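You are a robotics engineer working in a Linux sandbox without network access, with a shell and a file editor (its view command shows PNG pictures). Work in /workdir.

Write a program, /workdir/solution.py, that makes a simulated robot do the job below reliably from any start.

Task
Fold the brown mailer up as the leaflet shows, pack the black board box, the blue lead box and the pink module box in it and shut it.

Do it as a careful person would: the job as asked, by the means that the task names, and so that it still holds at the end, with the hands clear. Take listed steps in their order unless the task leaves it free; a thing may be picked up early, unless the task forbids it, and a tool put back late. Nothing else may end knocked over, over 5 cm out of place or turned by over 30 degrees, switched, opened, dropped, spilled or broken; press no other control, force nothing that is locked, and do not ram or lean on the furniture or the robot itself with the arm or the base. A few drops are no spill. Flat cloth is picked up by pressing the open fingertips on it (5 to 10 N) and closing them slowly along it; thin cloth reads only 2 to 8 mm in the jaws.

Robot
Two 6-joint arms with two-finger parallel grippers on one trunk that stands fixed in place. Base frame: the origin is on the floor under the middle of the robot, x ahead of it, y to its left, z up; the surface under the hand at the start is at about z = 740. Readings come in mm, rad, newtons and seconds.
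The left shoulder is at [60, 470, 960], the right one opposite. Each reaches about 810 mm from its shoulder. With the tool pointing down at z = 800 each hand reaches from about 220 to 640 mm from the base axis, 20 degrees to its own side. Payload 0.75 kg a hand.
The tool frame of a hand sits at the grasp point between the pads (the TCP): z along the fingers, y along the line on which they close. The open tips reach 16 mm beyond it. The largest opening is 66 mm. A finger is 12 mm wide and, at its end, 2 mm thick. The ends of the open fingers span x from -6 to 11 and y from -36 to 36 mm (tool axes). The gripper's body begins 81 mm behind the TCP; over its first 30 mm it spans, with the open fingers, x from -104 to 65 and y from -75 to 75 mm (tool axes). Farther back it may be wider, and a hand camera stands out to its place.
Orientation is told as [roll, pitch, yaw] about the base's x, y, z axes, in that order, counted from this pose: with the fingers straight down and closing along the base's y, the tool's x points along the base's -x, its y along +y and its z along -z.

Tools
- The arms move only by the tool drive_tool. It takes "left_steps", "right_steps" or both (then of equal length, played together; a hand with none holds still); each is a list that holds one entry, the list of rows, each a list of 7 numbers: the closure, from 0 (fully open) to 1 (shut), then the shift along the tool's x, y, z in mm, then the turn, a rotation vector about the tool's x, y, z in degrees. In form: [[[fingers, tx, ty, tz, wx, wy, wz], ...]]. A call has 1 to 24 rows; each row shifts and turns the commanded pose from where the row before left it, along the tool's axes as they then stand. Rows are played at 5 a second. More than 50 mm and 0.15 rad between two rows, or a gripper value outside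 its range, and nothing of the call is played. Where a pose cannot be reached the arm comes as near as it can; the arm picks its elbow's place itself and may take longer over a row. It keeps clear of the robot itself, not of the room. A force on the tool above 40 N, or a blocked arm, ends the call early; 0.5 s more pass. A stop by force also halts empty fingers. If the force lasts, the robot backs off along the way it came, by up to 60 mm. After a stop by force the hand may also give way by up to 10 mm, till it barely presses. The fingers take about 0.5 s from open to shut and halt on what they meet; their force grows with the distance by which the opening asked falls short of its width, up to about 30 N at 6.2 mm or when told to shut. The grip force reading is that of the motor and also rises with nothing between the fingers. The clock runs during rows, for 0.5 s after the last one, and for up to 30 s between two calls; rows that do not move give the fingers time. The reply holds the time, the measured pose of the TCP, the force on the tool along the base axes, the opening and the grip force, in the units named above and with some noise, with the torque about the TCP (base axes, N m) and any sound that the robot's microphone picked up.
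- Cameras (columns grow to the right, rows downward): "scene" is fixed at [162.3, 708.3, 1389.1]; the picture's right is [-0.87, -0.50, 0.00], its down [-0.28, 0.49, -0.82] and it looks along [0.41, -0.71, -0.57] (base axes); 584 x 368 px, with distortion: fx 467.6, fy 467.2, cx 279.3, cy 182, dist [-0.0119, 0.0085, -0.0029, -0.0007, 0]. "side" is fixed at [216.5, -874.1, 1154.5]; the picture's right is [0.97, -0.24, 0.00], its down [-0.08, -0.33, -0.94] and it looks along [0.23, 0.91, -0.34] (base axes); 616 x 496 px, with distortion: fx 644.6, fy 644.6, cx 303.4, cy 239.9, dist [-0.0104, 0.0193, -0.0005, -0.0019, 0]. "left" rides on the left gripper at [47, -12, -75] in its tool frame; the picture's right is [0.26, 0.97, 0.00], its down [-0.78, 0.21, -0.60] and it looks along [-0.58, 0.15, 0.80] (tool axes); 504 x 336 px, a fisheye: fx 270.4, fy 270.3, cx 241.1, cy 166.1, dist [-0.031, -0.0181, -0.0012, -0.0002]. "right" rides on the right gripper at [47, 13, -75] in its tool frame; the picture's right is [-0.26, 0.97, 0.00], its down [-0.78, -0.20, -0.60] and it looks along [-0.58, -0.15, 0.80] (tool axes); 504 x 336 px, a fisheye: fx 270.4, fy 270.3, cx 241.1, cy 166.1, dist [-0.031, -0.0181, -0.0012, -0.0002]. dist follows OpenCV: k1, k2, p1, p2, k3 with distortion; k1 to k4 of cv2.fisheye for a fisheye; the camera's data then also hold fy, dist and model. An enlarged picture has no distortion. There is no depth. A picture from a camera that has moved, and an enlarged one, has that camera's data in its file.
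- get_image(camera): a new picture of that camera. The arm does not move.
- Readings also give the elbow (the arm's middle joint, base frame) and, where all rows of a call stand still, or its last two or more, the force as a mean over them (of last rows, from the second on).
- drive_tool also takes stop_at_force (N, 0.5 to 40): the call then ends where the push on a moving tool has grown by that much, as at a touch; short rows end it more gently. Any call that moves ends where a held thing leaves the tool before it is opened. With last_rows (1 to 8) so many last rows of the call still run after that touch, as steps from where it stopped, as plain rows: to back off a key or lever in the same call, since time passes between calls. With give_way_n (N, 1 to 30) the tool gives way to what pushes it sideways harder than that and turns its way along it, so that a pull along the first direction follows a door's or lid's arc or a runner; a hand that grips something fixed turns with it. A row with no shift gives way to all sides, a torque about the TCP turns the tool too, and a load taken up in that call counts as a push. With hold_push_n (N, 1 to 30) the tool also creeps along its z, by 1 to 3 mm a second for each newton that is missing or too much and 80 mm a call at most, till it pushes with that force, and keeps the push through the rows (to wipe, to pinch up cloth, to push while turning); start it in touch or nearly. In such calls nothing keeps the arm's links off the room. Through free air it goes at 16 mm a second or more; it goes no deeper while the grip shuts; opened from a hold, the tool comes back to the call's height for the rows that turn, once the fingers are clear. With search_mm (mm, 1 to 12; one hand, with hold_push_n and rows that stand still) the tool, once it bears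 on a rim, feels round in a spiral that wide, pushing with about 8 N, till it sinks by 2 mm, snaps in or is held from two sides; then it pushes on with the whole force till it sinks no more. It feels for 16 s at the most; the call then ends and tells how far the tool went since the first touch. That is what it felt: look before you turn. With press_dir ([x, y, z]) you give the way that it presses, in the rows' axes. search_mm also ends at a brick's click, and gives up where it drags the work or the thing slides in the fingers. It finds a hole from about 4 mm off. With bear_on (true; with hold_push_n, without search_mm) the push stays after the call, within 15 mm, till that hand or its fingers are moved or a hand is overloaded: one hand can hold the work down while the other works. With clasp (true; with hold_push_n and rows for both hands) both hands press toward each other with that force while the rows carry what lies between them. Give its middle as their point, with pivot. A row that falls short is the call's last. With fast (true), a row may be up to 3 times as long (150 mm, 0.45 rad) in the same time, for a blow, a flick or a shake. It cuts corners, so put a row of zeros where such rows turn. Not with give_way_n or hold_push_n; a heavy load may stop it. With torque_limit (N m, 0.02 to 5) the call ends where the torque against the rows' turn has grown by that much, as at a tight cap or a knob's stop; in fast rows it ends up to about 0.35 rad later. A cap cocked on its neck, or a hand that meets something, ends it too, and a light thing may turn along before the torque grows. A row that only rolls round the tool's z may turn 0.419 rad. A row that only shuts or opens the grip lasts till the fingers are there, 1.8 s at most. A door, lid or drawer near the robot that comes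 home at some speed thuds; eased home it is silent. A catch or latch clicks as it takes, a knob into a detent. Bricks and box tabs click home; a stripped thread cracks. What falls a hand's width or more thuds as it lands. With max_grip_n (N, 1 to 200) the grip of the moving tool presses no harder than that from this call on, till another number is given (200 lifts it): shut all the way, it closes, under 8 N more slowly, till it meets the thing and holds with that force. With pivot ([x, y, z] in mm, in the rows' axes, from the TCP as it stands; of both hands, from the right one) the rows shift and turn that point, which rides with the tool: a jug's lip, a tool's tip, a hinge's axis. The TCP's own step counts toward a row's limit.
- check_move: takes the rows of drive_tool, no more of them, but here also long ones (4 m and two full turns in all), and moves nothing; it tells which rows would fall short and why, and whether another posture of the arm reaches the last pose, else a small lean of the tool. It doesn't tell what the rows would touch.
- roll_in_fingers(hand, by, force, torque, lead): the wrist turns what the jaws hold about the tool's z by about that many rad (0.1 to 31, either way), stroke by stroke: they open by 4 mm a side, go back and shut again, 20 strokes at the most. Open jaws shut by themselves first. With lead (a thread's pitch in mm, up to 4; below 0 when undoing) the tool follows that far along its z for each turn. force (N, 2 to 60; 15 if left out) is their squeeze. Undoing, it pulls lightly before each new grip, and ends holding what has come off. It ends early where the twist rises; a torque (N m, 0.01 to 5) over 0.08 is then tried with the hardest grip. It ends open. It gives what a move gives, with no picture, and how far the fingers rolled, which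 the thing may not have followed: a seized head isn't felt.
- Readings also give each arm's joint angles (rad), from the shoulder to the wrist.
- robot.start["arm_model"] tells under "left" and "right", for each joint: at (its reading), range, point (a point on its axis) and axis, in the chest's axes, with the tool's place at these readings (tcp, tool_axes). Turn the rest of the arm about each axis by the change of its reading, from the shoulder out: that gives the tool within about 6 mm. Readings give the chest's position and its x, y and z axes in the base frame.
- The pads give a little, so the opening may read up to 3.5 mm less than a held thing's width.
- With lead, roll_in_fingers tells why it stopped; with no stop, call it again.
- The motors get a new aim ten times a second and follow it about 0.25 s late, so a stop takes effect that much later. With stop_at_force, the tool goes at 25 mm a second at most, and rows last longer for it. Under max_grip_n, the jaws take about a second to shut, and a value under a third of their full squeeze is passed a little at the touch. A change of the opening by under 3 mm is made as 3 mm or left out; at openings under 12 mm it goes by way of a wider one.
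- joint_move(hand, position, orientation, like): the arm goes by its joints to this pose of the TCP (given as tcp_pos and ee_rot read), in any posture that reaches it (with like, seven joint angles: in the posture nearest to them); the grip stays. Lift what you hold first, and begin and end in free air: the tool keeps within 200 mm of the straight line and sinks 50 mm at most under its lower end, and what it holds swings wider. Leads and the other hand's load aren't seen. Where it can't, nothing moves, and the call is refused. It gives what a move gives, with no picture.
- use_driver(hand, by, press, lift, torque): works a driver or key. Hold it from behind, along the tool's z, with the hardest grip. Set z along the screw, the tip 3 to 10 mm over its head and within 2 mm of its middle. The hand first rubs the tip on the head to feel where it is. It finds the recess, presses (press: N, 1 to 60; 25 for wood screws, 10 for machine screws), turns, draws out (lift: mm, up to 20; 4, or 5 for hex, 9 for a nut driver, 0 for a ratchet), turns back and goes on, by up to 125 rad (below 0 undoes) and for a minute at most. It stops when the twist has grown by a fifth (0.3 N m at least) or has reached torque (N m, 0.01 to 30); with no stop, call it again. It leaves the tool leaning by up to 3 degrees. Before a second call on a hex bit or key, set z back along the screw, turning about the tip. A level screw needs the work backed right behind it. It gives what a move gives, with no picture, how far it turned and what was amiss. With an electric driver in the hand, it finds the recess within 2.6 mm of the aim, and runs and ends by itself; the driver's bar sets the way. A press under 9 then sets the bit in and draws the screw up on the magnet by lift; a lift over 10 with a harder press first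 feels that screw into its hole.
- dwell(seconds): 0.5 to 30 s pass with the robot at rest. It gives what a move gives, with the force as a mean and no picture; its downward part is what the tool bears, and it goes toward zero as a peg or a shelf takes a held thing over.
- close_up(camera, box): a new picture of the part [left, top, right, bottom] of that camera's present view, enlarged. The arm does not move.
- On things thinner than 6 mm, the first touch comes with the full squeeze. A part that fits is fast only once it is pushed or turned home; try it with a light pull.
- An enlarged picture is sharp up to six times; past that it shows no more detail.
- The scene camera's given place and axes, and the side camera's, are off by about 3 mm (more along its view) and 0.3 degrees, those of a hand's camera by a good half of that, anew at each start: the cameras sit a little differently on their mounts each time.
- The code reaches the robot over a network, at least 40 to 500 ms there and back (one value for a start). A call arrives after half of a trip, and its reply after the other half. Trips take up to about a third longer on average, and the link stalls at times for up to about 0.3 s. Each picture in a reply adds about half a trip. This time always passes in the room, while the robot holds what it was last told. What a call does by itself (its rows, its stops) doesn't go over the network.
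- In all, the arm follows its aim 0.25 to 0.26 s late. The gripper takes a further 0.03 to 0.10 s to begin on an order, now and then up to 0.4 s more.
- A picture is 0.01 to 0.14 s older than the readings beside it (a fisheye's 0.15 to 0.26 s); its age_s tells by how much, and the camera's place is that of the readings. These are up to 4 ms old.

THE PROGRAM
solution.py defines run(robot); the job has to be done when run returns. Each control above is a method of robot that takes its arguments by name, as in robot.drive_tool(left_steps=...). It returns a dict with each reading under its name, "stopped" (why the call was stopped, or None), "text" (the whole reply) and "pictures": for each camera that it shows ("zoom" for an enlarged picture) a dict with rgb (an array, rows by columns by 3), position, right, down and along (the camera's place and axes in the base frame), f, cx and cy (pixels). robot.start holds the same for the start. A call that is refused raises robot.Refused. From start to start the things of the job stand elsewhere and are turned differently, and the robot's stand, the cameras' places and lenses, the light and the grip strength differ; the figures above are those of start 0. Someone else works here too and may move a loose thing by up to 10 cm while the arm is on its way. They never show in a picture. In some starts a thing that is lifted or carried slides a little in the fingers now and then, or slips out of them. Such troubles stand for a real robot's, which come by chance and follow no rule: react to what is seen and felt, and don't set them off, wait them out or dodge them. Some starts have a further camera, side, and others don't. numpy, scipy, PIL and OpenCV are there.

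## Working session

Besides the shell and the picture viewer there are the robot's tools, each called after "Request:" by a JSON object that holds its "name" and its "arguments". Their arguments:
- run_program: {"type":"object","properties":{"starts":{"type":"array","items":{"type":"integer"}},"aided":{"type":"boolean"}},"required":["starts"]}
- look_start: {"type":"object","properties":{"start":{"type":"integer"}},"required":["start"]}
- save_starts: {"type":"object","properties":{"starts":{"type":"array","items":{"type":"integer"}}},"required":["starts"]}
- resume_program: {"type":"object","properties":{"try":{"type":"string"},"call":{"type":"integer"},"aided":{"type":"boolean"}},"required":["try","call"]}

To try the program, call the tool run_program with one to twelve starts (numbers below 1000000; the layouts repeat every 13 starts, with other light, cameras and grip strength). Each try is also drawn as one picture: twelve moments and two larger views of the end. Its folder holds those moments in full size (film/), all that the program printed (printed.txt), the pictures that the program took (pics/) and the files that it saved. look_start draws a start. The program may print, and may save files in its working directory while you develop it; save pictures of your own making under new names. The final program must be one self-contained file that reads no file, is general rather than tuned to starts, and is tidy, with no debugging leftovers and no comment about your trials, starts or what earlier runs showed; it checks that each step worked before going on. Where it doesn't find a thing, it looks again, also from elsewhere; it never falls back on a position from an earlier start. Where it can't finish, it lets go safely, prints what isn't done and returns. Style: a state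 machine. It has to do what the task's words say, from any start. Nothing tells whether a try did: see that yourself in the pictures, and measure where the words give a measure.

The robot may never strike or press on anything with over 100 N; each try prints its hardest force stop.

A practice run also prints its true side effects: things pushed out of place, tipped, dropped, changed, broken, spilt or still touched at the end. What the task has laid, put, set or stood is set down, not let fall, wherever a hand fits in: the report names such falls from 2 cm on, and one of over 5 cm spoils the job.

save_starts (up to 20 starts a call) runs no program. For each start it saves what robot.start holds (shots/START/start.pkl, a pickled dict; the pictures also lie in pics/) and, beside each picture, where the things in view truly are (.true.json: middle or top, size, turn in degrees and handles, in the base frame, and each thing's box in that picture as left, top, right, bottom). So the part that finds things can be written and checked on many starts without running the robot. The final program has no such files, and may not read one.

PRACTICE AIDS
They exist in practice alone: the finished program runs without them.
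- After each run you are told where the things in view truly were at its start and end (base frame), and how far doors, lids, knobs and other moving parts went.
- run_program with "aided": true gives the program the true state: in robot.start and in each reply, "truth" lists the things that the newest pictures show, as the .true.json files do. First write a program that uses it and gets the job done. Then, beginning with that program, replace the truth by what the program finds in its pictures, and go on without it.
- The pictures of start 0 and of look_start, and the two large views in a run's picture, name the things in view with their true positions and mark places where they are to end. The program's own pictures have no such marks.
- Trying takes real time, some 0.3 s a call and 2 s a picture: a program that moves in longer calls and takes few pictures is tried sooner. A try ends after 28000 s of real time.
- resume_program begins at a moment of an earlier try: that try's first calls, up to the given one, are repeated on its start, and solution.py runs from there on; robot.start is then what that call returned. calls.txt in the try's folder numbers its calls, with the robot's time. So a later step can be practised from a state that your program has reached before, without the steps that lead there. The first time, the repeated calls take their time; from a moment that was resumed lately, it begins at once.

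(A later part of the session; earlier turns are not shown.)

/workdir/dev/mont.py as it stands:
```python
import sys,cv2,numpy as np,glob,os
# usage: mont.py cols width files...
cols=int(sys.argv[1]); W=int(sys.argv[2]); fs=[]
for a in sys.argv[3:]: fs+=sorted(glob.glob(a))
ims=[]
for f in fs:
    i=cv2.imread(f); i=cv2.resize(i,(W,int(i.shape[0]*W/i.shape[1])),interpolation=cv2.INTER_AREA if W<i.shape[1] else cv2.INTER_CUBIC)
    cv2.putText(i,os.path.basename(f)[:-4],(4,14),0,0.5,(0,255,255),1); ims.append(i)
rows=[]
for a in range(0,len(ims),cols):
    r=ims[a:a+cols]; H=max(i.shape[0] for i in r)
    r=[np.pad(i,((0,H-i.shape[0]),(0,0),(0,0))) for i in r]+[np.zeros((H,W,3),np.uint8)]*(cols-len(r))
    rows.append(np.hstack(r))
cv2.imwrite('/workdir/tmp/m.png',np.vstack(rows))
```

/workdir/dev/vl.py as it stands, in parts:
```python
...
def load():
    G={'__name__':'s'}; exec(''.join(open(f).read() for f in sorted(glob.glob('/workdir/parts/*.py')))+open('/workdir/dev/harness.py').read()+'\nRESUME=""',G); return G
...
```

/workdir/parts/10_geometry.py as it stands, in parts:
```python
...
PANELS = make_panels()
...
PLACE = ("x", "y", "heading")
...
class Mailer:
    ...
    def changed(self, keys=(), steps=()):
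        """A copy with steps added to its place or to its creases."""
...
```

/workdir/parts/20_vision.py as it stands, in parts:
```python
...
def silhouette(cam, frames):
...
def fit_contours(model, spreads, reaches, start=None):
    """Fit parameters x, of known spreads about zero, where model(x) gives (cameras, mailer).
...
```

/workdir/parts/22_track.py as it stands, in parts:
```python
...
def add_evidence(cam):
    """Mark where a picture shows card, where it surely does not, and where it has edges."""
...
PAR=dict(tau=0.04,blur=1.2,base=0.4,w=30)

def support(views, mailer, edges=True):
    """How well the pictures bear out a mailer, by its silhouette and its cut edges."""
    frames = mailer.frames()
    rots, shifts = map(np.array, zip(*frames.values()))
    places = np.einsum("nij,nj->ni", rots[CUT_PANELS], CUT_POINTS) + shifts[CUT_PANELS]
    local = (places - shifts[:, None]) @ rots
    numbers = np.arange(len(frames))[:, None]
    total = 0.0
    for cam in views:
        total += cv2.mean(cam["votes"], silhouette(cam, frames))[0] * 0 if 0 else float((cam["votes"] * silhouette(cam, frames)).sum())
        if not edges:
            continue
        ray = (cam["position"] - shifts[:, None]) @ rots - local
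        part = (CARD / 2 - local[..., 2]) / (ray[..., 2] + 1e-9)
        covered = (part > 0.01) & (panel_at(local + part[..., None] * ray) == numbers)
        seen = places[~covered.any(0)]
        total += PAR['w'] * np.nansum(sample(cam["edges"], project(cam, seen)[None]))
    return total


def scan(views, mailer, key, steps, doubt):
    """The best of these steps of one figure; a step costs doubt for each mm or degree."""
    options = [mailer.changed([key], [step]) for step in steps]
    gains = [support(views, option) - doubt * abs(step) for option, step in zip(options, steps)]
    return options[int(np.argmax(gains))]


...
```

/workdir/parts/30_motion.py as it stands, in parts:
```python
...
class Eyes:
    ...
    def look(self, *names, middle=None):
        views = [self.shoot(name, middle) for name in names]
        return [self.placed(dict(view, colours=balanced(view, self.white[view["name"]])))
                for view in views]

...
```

View /workdir/tmp/m.png

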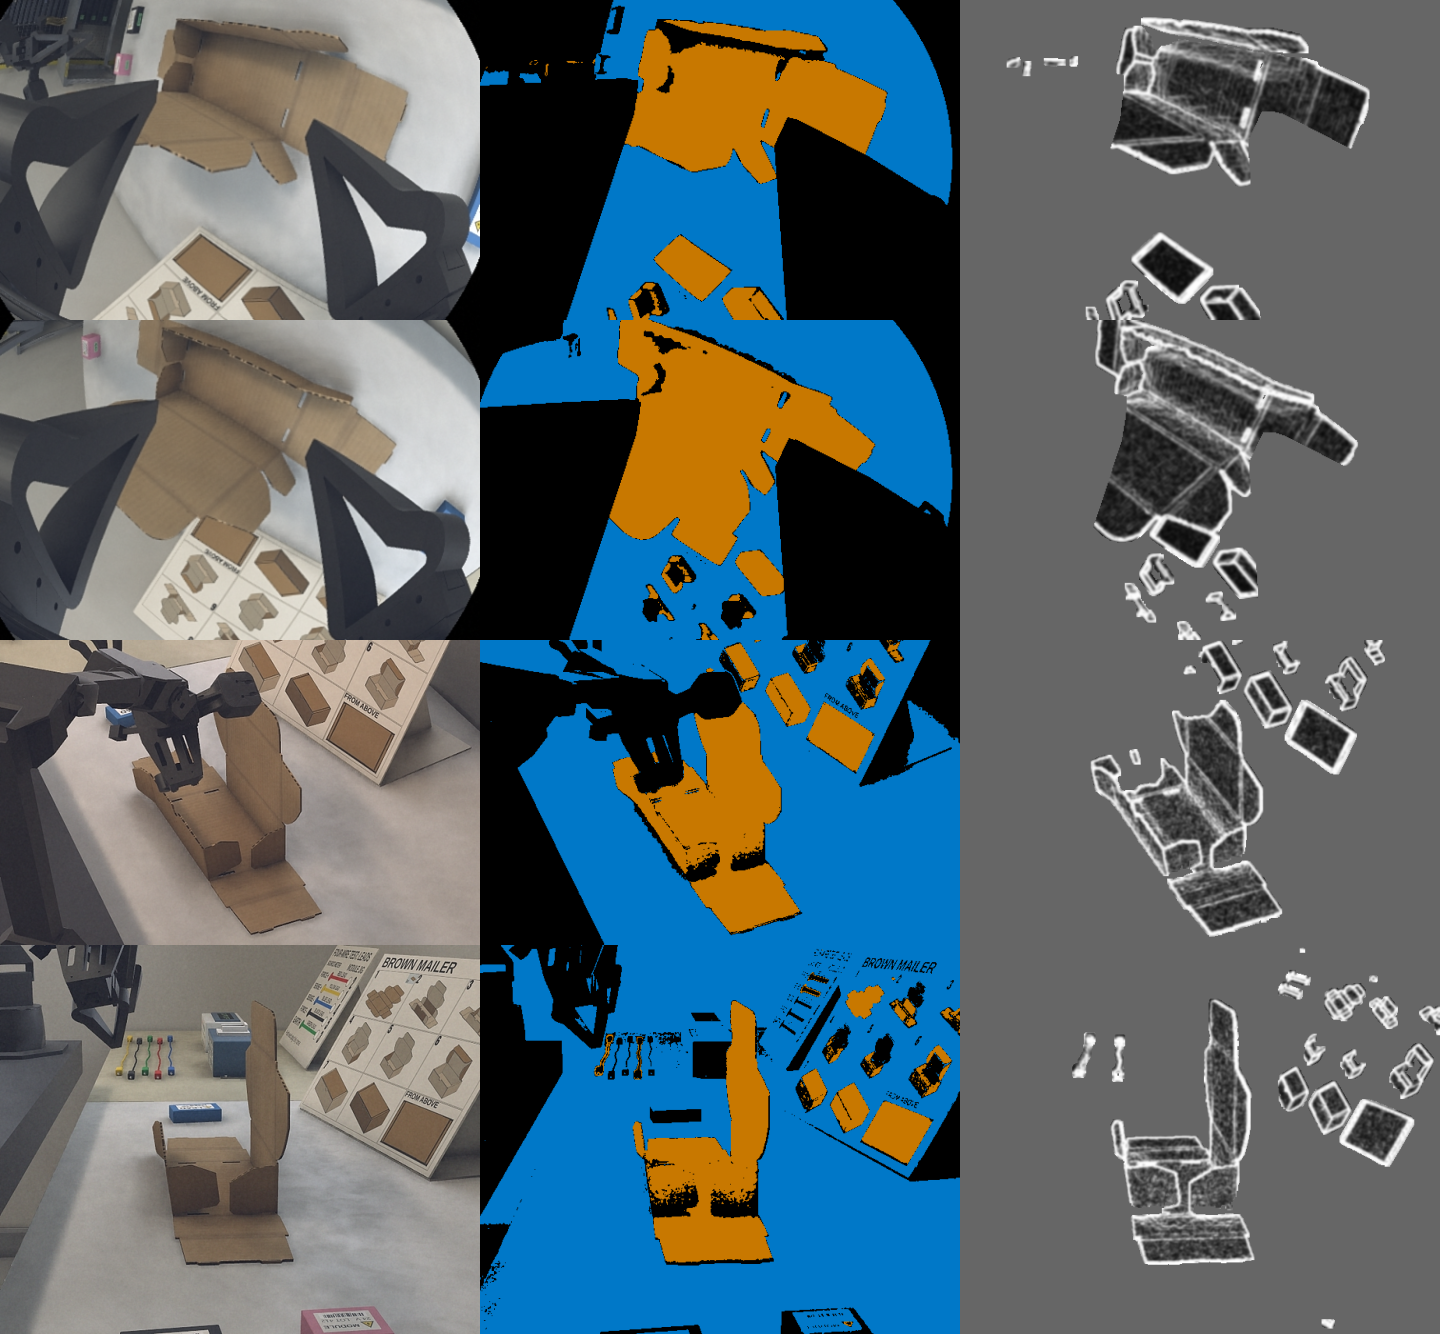

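```bash
cd /workdir; cat > tmp/tr.py <<'E'
import sys,time,os; os.environ['OMP_NUM_THREADS']='1'; os.environ['OPENBLAS_NUM_THREADS']='1'; sys.path.insert(0,'dev'); from vl import *
from multiprocessing import Pool
cv2.setNumThreads(1)
G=load(); G['log']=lambda *a:0
for a in sys.argv[2:]:
    if '=' in a: k,v=a.split('='); G['PAR'][k]=float(v)
def one(f):
    d=look(G,f)
    if d['tag']!='LOOK': return
    m,A=G['true_state'](d['truth']); p=d['mailer']; prior=G['Mailer'](p['x'],p['y'],p['heading'],p['angles'])
    t=time.time(); r=G['track'](d['views'],prior,d['creases']); t=time.time()-t
    e=np.array([r.x-m['centre'][0],r.y-m['centre'][1],G['wrap'](r.heading-m['yaw']-90)])
    return f,e,[(G['short'](c),A.get(c,np.nan),r.angles[c]-A.get(c,np.nan)) for c in d['creases']],t
fs=sorted(sum([glob.glob(f'runs/{p}/look*.pk') for p in sys.argv[1].split(',')],[]))
R=[r for r in Pool(2).map(one,fs,1) if r]
allc=[]; allp=[]
for run in sorted({r[0].split('/')[1] for r in R}):
    rs=[r for r in R if r[0].split('/')[1]==run]; off=np.median([r[1] for r in rs[1:5]],0); print(run,'offset',off)
    for f,e,cs,t in rs:
        allc+=[c[2] for c in cs]; allp.append(e-off)
        if '-v' in sys.argv or np.abs(e-off).max()>2.5 or any(abs(c[2])>4 for c in cs): print('  ',f[-7:-3],e-off,' '.join(f'{n}={a:.0f}{x:+.0f}' for n,a,x in cs),f'{t:.0f}s')
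print('pose rms',np.sqrt(np.mean(np.square(allp),0)),'crease mean abs',round(np.nanmean(np.abs(allc)),2),'t',round(np.mean([r[3] for r in R]),1))
E
time python3 tmp/tr.py '058*,053*' -v
```

```text
053_start0 offset [ 0.2 -0.5  0.3]
   0137 [ 0.2  0.  -0.3]  2s
   0151 [ 0.3 -0.2  0.1]  2s
   0165 [-0.6  0.3 -0.1]  2s
   0190 [-0.1  0.2  0.2] RW=35-1 2s
   0209 [ 0.1 -0.4 -0.4] front=20-1 1s
   0236 [-0.  -0.2  0.2] back=88-0 lid=2+1 front=20-1 LBE=-39-0 RBE=-39-0 RW=5-0 6s
   0250 [-0.3 -0.1 -0.4]  1s
   0274 [ 0.2  0.4 -0.2] back=88+0 front=84+72 LFE=-0-19 RFE=-0-1 4s
053_start12 offset [-4.4  0.6  0.3]
   0096 [0.2 0.5 0.2]  2s
   0111 [-0.1 -0.1 -0.3]  2s
   0125 [0.1 0.4 0.1]  2s
   0139 [-0.1 -0.2  0.2]  1s
   0151 [ 0.1  0.1 -0.1]  1s
   0165 [-0.2  0.   0.2]  2s
   0179 [-0.4  0.7 -0. ]  2s
053_start7 offset [ 5.1 -3.9 -0.3]
   0110 [-1.   0.2 -0.2]  2s
   0124 [-0.1 -0.2 -0.6]  2s
   0138 [-0.1  0.1 -0. ]  2s
   0159 [ 0.1 -0.1  0.1] RW=36-1 2s
   0177 [0.5 0.1 0. ] front=21-2 2s
   0204 [-0.3 -0.3  0.3] back=89-1 lid=4+1 front=21-1 LBE=-36-1 RBE=-36-0 RW=4-0 5s
   0218 [ 0.2 -0.8 -0.4]  2s
   0244 [ 0.3 -0.3 -0.6] back=88+0 front=89+0 LFE=-13+1 RFE=-13+0 4s
   0278 [-0.2 -1.  -0.2] RFE=91-2 RBE=92-0 3s
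   0313 [-0.4 -1.1 -0.2] LFE=97+2 LBE=85+4 3s
   0336 [-0.1 -0.1  0.2] RO=nan+nan RR=nan+nan RI=nan+nan 2s
   0352 [-1.   0.1 -0.3] RO=54-2 RR=22+2 RI=17+3 2s
   0386 [ 0.  -0.7 -0.7] RO=53+1 RR=42-20 RI=68+21 4s
058_start10 offset [ 7.7 -1.9  0.1]
   0129 [-0.8 -0.7 -0.4]  1s
   0143 [-0.4  0.1  0.1]  1s
   0157 [ 0.5 -0.5  0. ]  1s
   0181 [-0.3 -0.1 -0. ] RW=36-1 2s
   0203 [ 0.3  0.2 -0.7] front=22+0 2s
   0233 [ 0.1  0.1 -0.3] back=87+0 lid=1+0 front=22+1 LBE=-37-0 RBE=-37-0 RW=-5-1 6s
   0245 [ 0.3 -0.6 -0.7]  1s
   0273 [-0.2 -0.5 -0.3] back=87-0 front=88+39 LFE=-13-19 RFE=-13-14 5s
   0309 [-0.  -0.7 -0.2] RFE=98+2 RBE=85+3 3s
   0343 [-0.2 -0.3 -0.3] LFE=99+1 LBE=84+2 2s
   0365 [ 0.8 -0.6 -0.2] RO=nan+nan RR=nan+nan RI=nan+nan 2s
   0381 [ 1.3 -1.6 -0.4] RO=53-0 RR=25+2 RI=16+2 2s
   0414 [ 1. -1.  0.] RO=90+0 RR=82+12 RI=98-5 3s
   0438 [-0.3 -0.6 -0.5] LO=nan+nan LR=nan+nan LI=nan+nan 2s
   0454 [ 0.1 -1.1 -0.5] LO=52-3 LR=6+16 LI=36-12 3s
   0490 [-0.  -1.1  0.2] LO=52-1 LR=32-5 LI=80+4 4s
058_start12 offset [-4.3  0.9  0.1]
   0097 [0.2 0.1 0.5]  1s
   0112 [-0.1  0.2 -0.4]  1s
   0126 [ 0.2 -0.2 -0.4]  1s
   0140 [ 0.1 -0.3  0.4]  2s
   0152 [-0.4  0.5  0.4]  1s
   0177 [0.1 0.4 0.3] RW=nan+nan 2s
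   0198 [0.1 0.2 0.5] front=-0-0 2s
058_start7 offset [ 4.9 -3.3 -0.5]
   0121 [-1.1 -0.1  0.1]  1s
   0135 [-0.2 -0.  -0.1]  2s
   0149 [ 0.1  0.  -0.2]  1s
   0171 [ 0.2 -0.   0.1] RW=37-0 2s
   0189 [-0.1  0.1  0.2] front=21-1 1s
   0218 [ 0.1 -0.1 -0.1] back=88-0 lid=1+0 front=21-1 LBE=-39-1 RBE=-39-0 RW=-5+0 5s
   0232 [-0.3 -0.4 -0.1]  2s
   0260 [-0.4 -1.4  0.5] back=89-0 front=87+0 LFE=-8+1 RFE=-8+0 4s
   0295 [ 0.1 -0.7  0.1] RFE=94-3 RBE=92+0 3s
   0331 [-1.  -0.9  0.1] LFE=99+2 LBE=66-5 3s
pose rms [0.4 0.5 0.3] crease mean abs 4.05 t 2.3
real	1m16.111s
user	2m23.580s
sys	0m1.333s
```

```bash
cd /workdir; awk '/MARK il/{p=1} p' runs/058_start10/log.txt | cut -c1-170 | head -60
```

```text
MARK il 343 t=799
     met 0.2 r [  -2.6 -233.9    0.4] lag [-1.2 -8.9  0.9] F [ -8.1 -18.3  17.5] gap 66.1
LOOK 365 (402.0, -24.0, 741.0, 2.0, 0) back=90 front=80 LBE=84 LFE=99 RBE=85 RFE=98
MARK kr 365 t=859
LOOK 381 (402.0, -23.0, 741.0, 2.0, 0) back=89 front=80 LBE=84 LFE=99 RBE=86 RFE=98 RI=16 RO=53 RR=25
MARK lr 381 t=903
     pinch r [  -6.2 -102.2   19.5] lag [ 3.4 -2.5 -3.6] F [ 3.4  2.6 -6.4] gap 8.9
     slid r [  -6.  -102.3   17. ] lag [ 3.6 -2.6  6.9] F [-4.4 -4.5 23.5] gap 9.1
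     pinch r [  -4.3 -101.8   21.1] lag [ 5.3 -2.1 -2. ] F [ 3.2  2.5 -0.3] gap 8.7
     slid r [  -6.1 -102.3    7.8] lag [ 3.5 -2.6 -2.3] F [4.1 2.3 8.6] gap 9.9
     pinch r [  -3.7 -101.7   21.7] lag [ 5.9 -1.9 -1.4] F [3.7 4.3 0. ] gap 8.7
     slid r [  -6.8 -102.3    6.2] lag [ 2.7 -2.6 -3.8] F [2.8 2.6 8.9] gap 9.9
   ! 402 ['heard: click, click']
     seat r [ -3.9 -83.6  64.5] lag [1.1 2.4 3.5] F [-1.1 -0.3 16.4] gap 0.0
clicks 2
LOOK 414 (403.0, -25.0, 741.0, 2.0, 0) back=88 front=88 LBE=84 LFE=99 RBE=90 RFE=90 RI=98 RO=90 RR=82 RW=-4
MARK nr 414 t=1013
     met 1.4 l [ -4.3 226.2   1.3] lag [-3.1  1.2  1.1] F [-6.2 15.2 13.9] gap 65.9
LOOK 438 (404.0, -25.0, 741.0, 2.0, 0) back=89 front=88 LBE=84 LFE=99 RBE=90 RFE=90 RI=98 RO=90 RR=82 RW=-4
MARK kl 438 t=1075
LOOK 454 (404.0, -25.0, 741.0, 2.0, 0) back=89 front=88 LBE=86 LFE=99 LI=36 LO=52 LR=6 RBE=90 RFE=90 RI=98 RO=90 RR=82 RW=-4
MARK ll 454 t=1119
     pinch l [-16.7  92.4  14.2] lag [-7.1 -7.3 -8.8] F [  5.1 -13.6 -11.6] gap 36.3
     slid l [-17.  100.    4.3] lag [-7.4  0.3 -5.8] F [-1.1 -0.9  7.6] gap 22.4
     pinch l [ -8.4 103.1  20.1] lag [ 1.1  3.4 -2.9] F [ 2.7 -2.7 -0.9] gap 8.4
     slid l [ -8.5 103.9   6.3] lag [ 1.1  4.2 -3.8] F [ 1.5  0.9 10.7] gap 9.7
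     pinch l [ -8.  100.8  21.8] lag [ 1.6  1.1 -1.2] F [ 3.8 -3.4  0.3] gap 8.6
     slid l [ -9.2 102.    5.8] lag [ 0.4  2.3 -4.2] F [ 1.4 -2.4  8.8] gap 9.9
     seat l [-4.2 83.3 69.7] lag [ 0.8 -2.7  8.7] F [-6.1  4.  21.1] gap 0.0
clicks 0
LOOK 490 (403.0, -21.0, 741.0, 2.0, 0) back=90 front=88 LBE=86 LFE=99 LI=80 LO=52 LR=32 RFE=90 RI=98 RO=90 RR=81 RW=-4
STOP Stop('click')
real 562.1618266105652
```

```bash
cd /workdir; python3 - <<'E'
import sys; sys.path.insert(0,'dev'); from ed import *
sub('parts/22_track.py','def scan(',None,'''def scan(views, mailer, move, steps):
    """The best of these steps along one way in which the mailer may differ."""
    options = [mailer.changed(move, step * np.array(list(move.values()))) for step in steps]
    gains = [support(views, option) - PAR['doubt'] * abs(step) for option, step in zip(options, steps)]
    return options[int(np.argmax(gains))]


def refined(views, mailer, creases, reaches):
    keys = [*PLACE, *creases]
    x, _, agree = fit_contours(lambda x: (views, mailer.changed(keys, x)),
                               [15, 15, 5] + [3] * len(creases), reaches)
    return mailer.changed(keys, x)


def track(views, mailer, creases):
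    """The mailer as the pictures show it, starting from how it is thought to be."""
    for cam in views:
        add_evidence(cam)
    for steps in (np.arange(-120, 121, 12), np.arange(-36, 37, 6), np.arange(-9, 10, 3)):
        for move in ({"x": 1}, {"y": 1}, {"heading": 0.3}):
            mailer = scan(views, mailer, move, steps)
    mailer = refined(views, mailer, [], [8, 5])
    moves = [{name: 1} for name in creases]
    moves += [{name: 1, parent: -1} for name in creases for parent in creases
              if parent == PANELS[name][0] and PANELS[name][2] == PANELS[parent][2]]
    fits = []
    for order in (moves, moves[::-1]):
        fit = mailer
        for steps in (np.arange(-20, 21, 4), np.arange(-88, 89, 4), np.arange(-24, 25, 3), np.arange(-6, 7)):
            for move in order:
                fit = scan(views, fit, move, steps)
        fits.append(refined(views, fit, creases, [5, 3]))
    return max(fits, key=lambda fit: support(views, fit))
''')
rep('parts/22_track.py',('w=30)','w=30,doubt=5)'),('''total += cv2.mean(cam["votes"], silhouette(cam, frames))[0] * 0 if 0 else float((cam["votes"] * silhouette(cam, frames)).sum())
        if not edges:
            continue
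''','''total += (cam["votes"] * silhouette(cam, frames)).sum()
'''),(', edges=True',''))
E
python3 tmp/tr.py '058*,053*' | grep -v offset; python3 tmp/tr.py '058*,053*' tau=0.08 blur=0.9 base=0.3 w=50| grep -v offset
```

```text
   0352 [-1.   0.1 -0.3] RO=54-2 RR=22+0 RI=17+4 5s
   0386 [ 0.  -0.7 -0.7] RO=53+0 RR=42-17 RI=68+17 12s
   0381 [ 1.3 -1.5 -0.4] RO=53-0 RR=25+5 RI=16-1 5s
   0414 [ 1. -1.  0.] RO=90+0 RR=82+18 RI=98-11 12s
   0454 [ 0.1 -0.9 -0.5] LO=52-3 LR=6+11 LI=36-7 6s
   0490 [-0.  -1.   0.2] LO=52-1 LR=32+26 LI=80-31 9s
   0331 [-1.  -0.8  0.1] LFE=99+1 LBE=66-5 5s
pose rms [0.4 0.5 0.3] crease mean abs 2.55 t 4.7
   0386 [ 0.  -0.7 -0.7] RO=53+0 RR=42-16 RI=68+17 13s
   0381 [ 1.3 -1.5 -0.4] RO=53-0 RR=25+6 RI=16-2 11s
   0414 [ 1. -1.  0.] RO=90+1 RR=82-4 RI=98+4 12s
   0454 [ 0.1 -0.9 -0.5] LO=52-3 LR=6+15 LI=36-11 6s
   0490 [-0.  -1.1  0.2] LO=52-1 LR=32+2 LI=80-5 14s
   0295 [ 0.1 -0.6  0.1] RFE=94-9 RBE=92+0 7s
   0331 [-1.  -0.9  0.1] LFE=99+1 LBE=66-6 7s
pose rms [0.4 0.5 0.3] crease mean abs 1.85 t 5.5
```

```bash
cd /workdir; cat dev/dry.py; cat dev/last.sh
```

```text
# dry run of solution.py (a resume experiment): reach and clearance
import sys,numpy as np,pickle,traceback
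sys.path.insert(0,'/workdir/dev'); import clr
G={'__name__':'sol'}; exec(open('/workdir/solution.py').read(),G)
class Fake:
    Refused=KeyError; start=pickle.load(open('/workdir/shots/5/start.pkl','rb'))
    def dwell(s,**kw): return {}
    def drive_tool(s,**kw):
        r={'stopped':None,'text':''}
        for h,a in J[0].arms.items():
            q=np.zeros(7); q[[0,1,3,4,5,6]]=a.aim; r[h+'_joint angles']=q; r[h+'_finger_gap']=max(2.5,66*(1-a.grip)); r[h+'_ft_force']=np.zeros(3)
        return r
J=[]; ob=G['begin']
def begin(r):
    J.append(ob(r))
    if J[0].mailer is None: J[0].mailer=G['Mailer'](*[float(a) for a in (sys.argv[sys.argv.index('-m')+1] if '-m' in sys.argv else '322,14,6').split(',')])
    return J[0]
import json,glob
LAY=int(sys.argv[sys.argv.index('-l')+1]) if '-l' in sys.argv else 5
def fi(s,names):
    for f in glob.glob(f'/workdir/shots/{LAY}/pics/*.true.json'):
        d=json.load(open(f))
        for t in (d if isinstance(d,list) else d['things']):
            if t['name'].split()[0] in names: n=t['name'].split()[0]; s.items[n]=G['Item'](n,*t['centre'][:2],t['yaw'])
    s.eyes.look=lambda *a,**k:[]
    try: ofi(s,['none'])
    except G['Trouble'] as e:
        if 'reach' in str(e): raise
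    s.items.pop('none'); s.bare=np.ones(G['TABLE_MAP'].shape[:2],bool)
ofi=G['Job'].find_items; G['Job'].find_items=fi; G['find_item']=lambda v,n:J[0].items.get(n); G['Job'].check_grip=lambda s,i:0; G['titem']=lambda *a:0
G['begin']=begin; G['DRY']=True
oon=G['Job'].on
def on(s,hand,panel,point,angles,*a,**k):
    g=oon(s,hand,panel,point,angles,*a,**k); g.angles={G['sided'](hand,n):v for n,v in angles.items()}; return g
G['Job'].on=on
om=G['Body'].move; sh=G['short']
def move(s,ways,**kw):
    plans={}; states={}
    for h,goals in ways.items():
        a=s.arms[h]; keep=(a.aim,a.grip,a.force); plans[h]=[]; states[h]=[]
        try:
            for g in goals:
                p=a.plan([g]); plans[h]+=p; states[h]+=[getattr(g,'angles',None)]*len(p); a.aim,a.grip,a.force=p[-1]
        finally: a.aim,a.grip,a.force=keep
    n=max(map(len,plans.values())); low=gap=q5=plate=lim=1e9; jump=0; hit={}; ang={}
    for i in range(n):
        C={}
        for h in ways:
            st=states[h][min(i,len(states[h])-1)]; ang={**ang,**st} if st else {k:v for k,v in ang.items() if len(ways)>1}
        m=J[0].mailer.supposing(ang)
        for h,a in s.arms.items():
            q,g=(plans[h][min(i,len(plans[h])-1)][:2] if h in plans else (a.aim,a.grip)); p,R=a.pose(q)
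            B=p+clr.BODY@R.T; F=clr.fingers(g); Fw=p+F@R.T; C[h]=np.vstack([B[::7],Fw[::5]])
            if h in plans or ang:
                for k,(d,_,near) in clr.panel_dist(G,m,B).items():
                    if d<6: hit.setdefault(h[0]+'BODY-'+(sh(k) if ' ' in k else k),[]).append((i,d))
                for k,(d,_,near) in clr.panel_dist(G,m,Fw).items():
                    if len(near) and (h in plans or -F[near,2].min()>8): hit.setdefault(h[0]+'-'+(sh(k) if ' ' in k else k),[]).append((i,-F[near,2].min()))
            if h in plans:
                low=min(low,B[:,2].min()-740); q5=min(q5,abs(np.degrees(q[4]))); pr=plans[h][min(i,len(plans[h]))-1][0] if i else a.aim; jump=max(jump,np.degrees(np.abs(q-pr).max()))
                plate=min(plate,np.maximum(B[:,0]-180,B[:,2]-833).min()); lim=min(lim,np.degrees(np.minimum(q-a.kin.limits[:,0],a.kin.limits[:,1]-q).min()))
        gap=min(gap,np.linalg.norm(C['left'][:,None]-C['right'],axis=2).min())
    msg=[f'{k} {v:.0f}' for k,v,t in(('low',low,low<15),('hands',gap,gap<35),('q5',q5,q5<15),('jump',jump,jump>14),('plate',plate,plate<15),('lim',lim,lim<8)) if t]
    msg+=[f"{k}[{v[0][0]}-{v[-1][0]}/{n} {(min if 'BODY' in k else max)(x[1] for x in v):.0f}]" for k,v in hit.items() if 'BODY' in k or max(x[1] for x in v)>(5 if '-a' not in sys.argv else -1) and '-b' not in sys.argv]
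    if msg or '-v' in sys.argv:
        fr=[f for f in traceback.extract_stack() if f.filename=='<string>' and f.name not in('move','play')]
        print('>'.join(f'{f.name}:{f.lineno-L0 if f.lineno>L0 else f.lineno}' for f in fr[-2:]),*msg,*([{h[0]:np.degrees(p[-1][0]).round() for h,p in plans.items()}] if '-v' in sys.argv else []))
    om(s,ways,**kw)
L0=open('/workdir/solution.py').read().split('\nRESUME=')[0].count('\n')+2
G['Body'].move=move
try: G['run'](Fake()); print('dry ok')
except Exception as e:
    print('DRY FAIL',repr(e),[(f.name,f.lineno-L0 if f.lineno>L0 else f.lineno) for f in traceback.extract_tb(e.__traceback__) if f.filename=='<string>'])
#!/bin/bash
R=$(ls -d /workdir/runs/* | tail -1); echo $R
python3 /workdir/dev/mont.py ${1:-4} ${2:-420} "$R/${3:-s??}.png"
```

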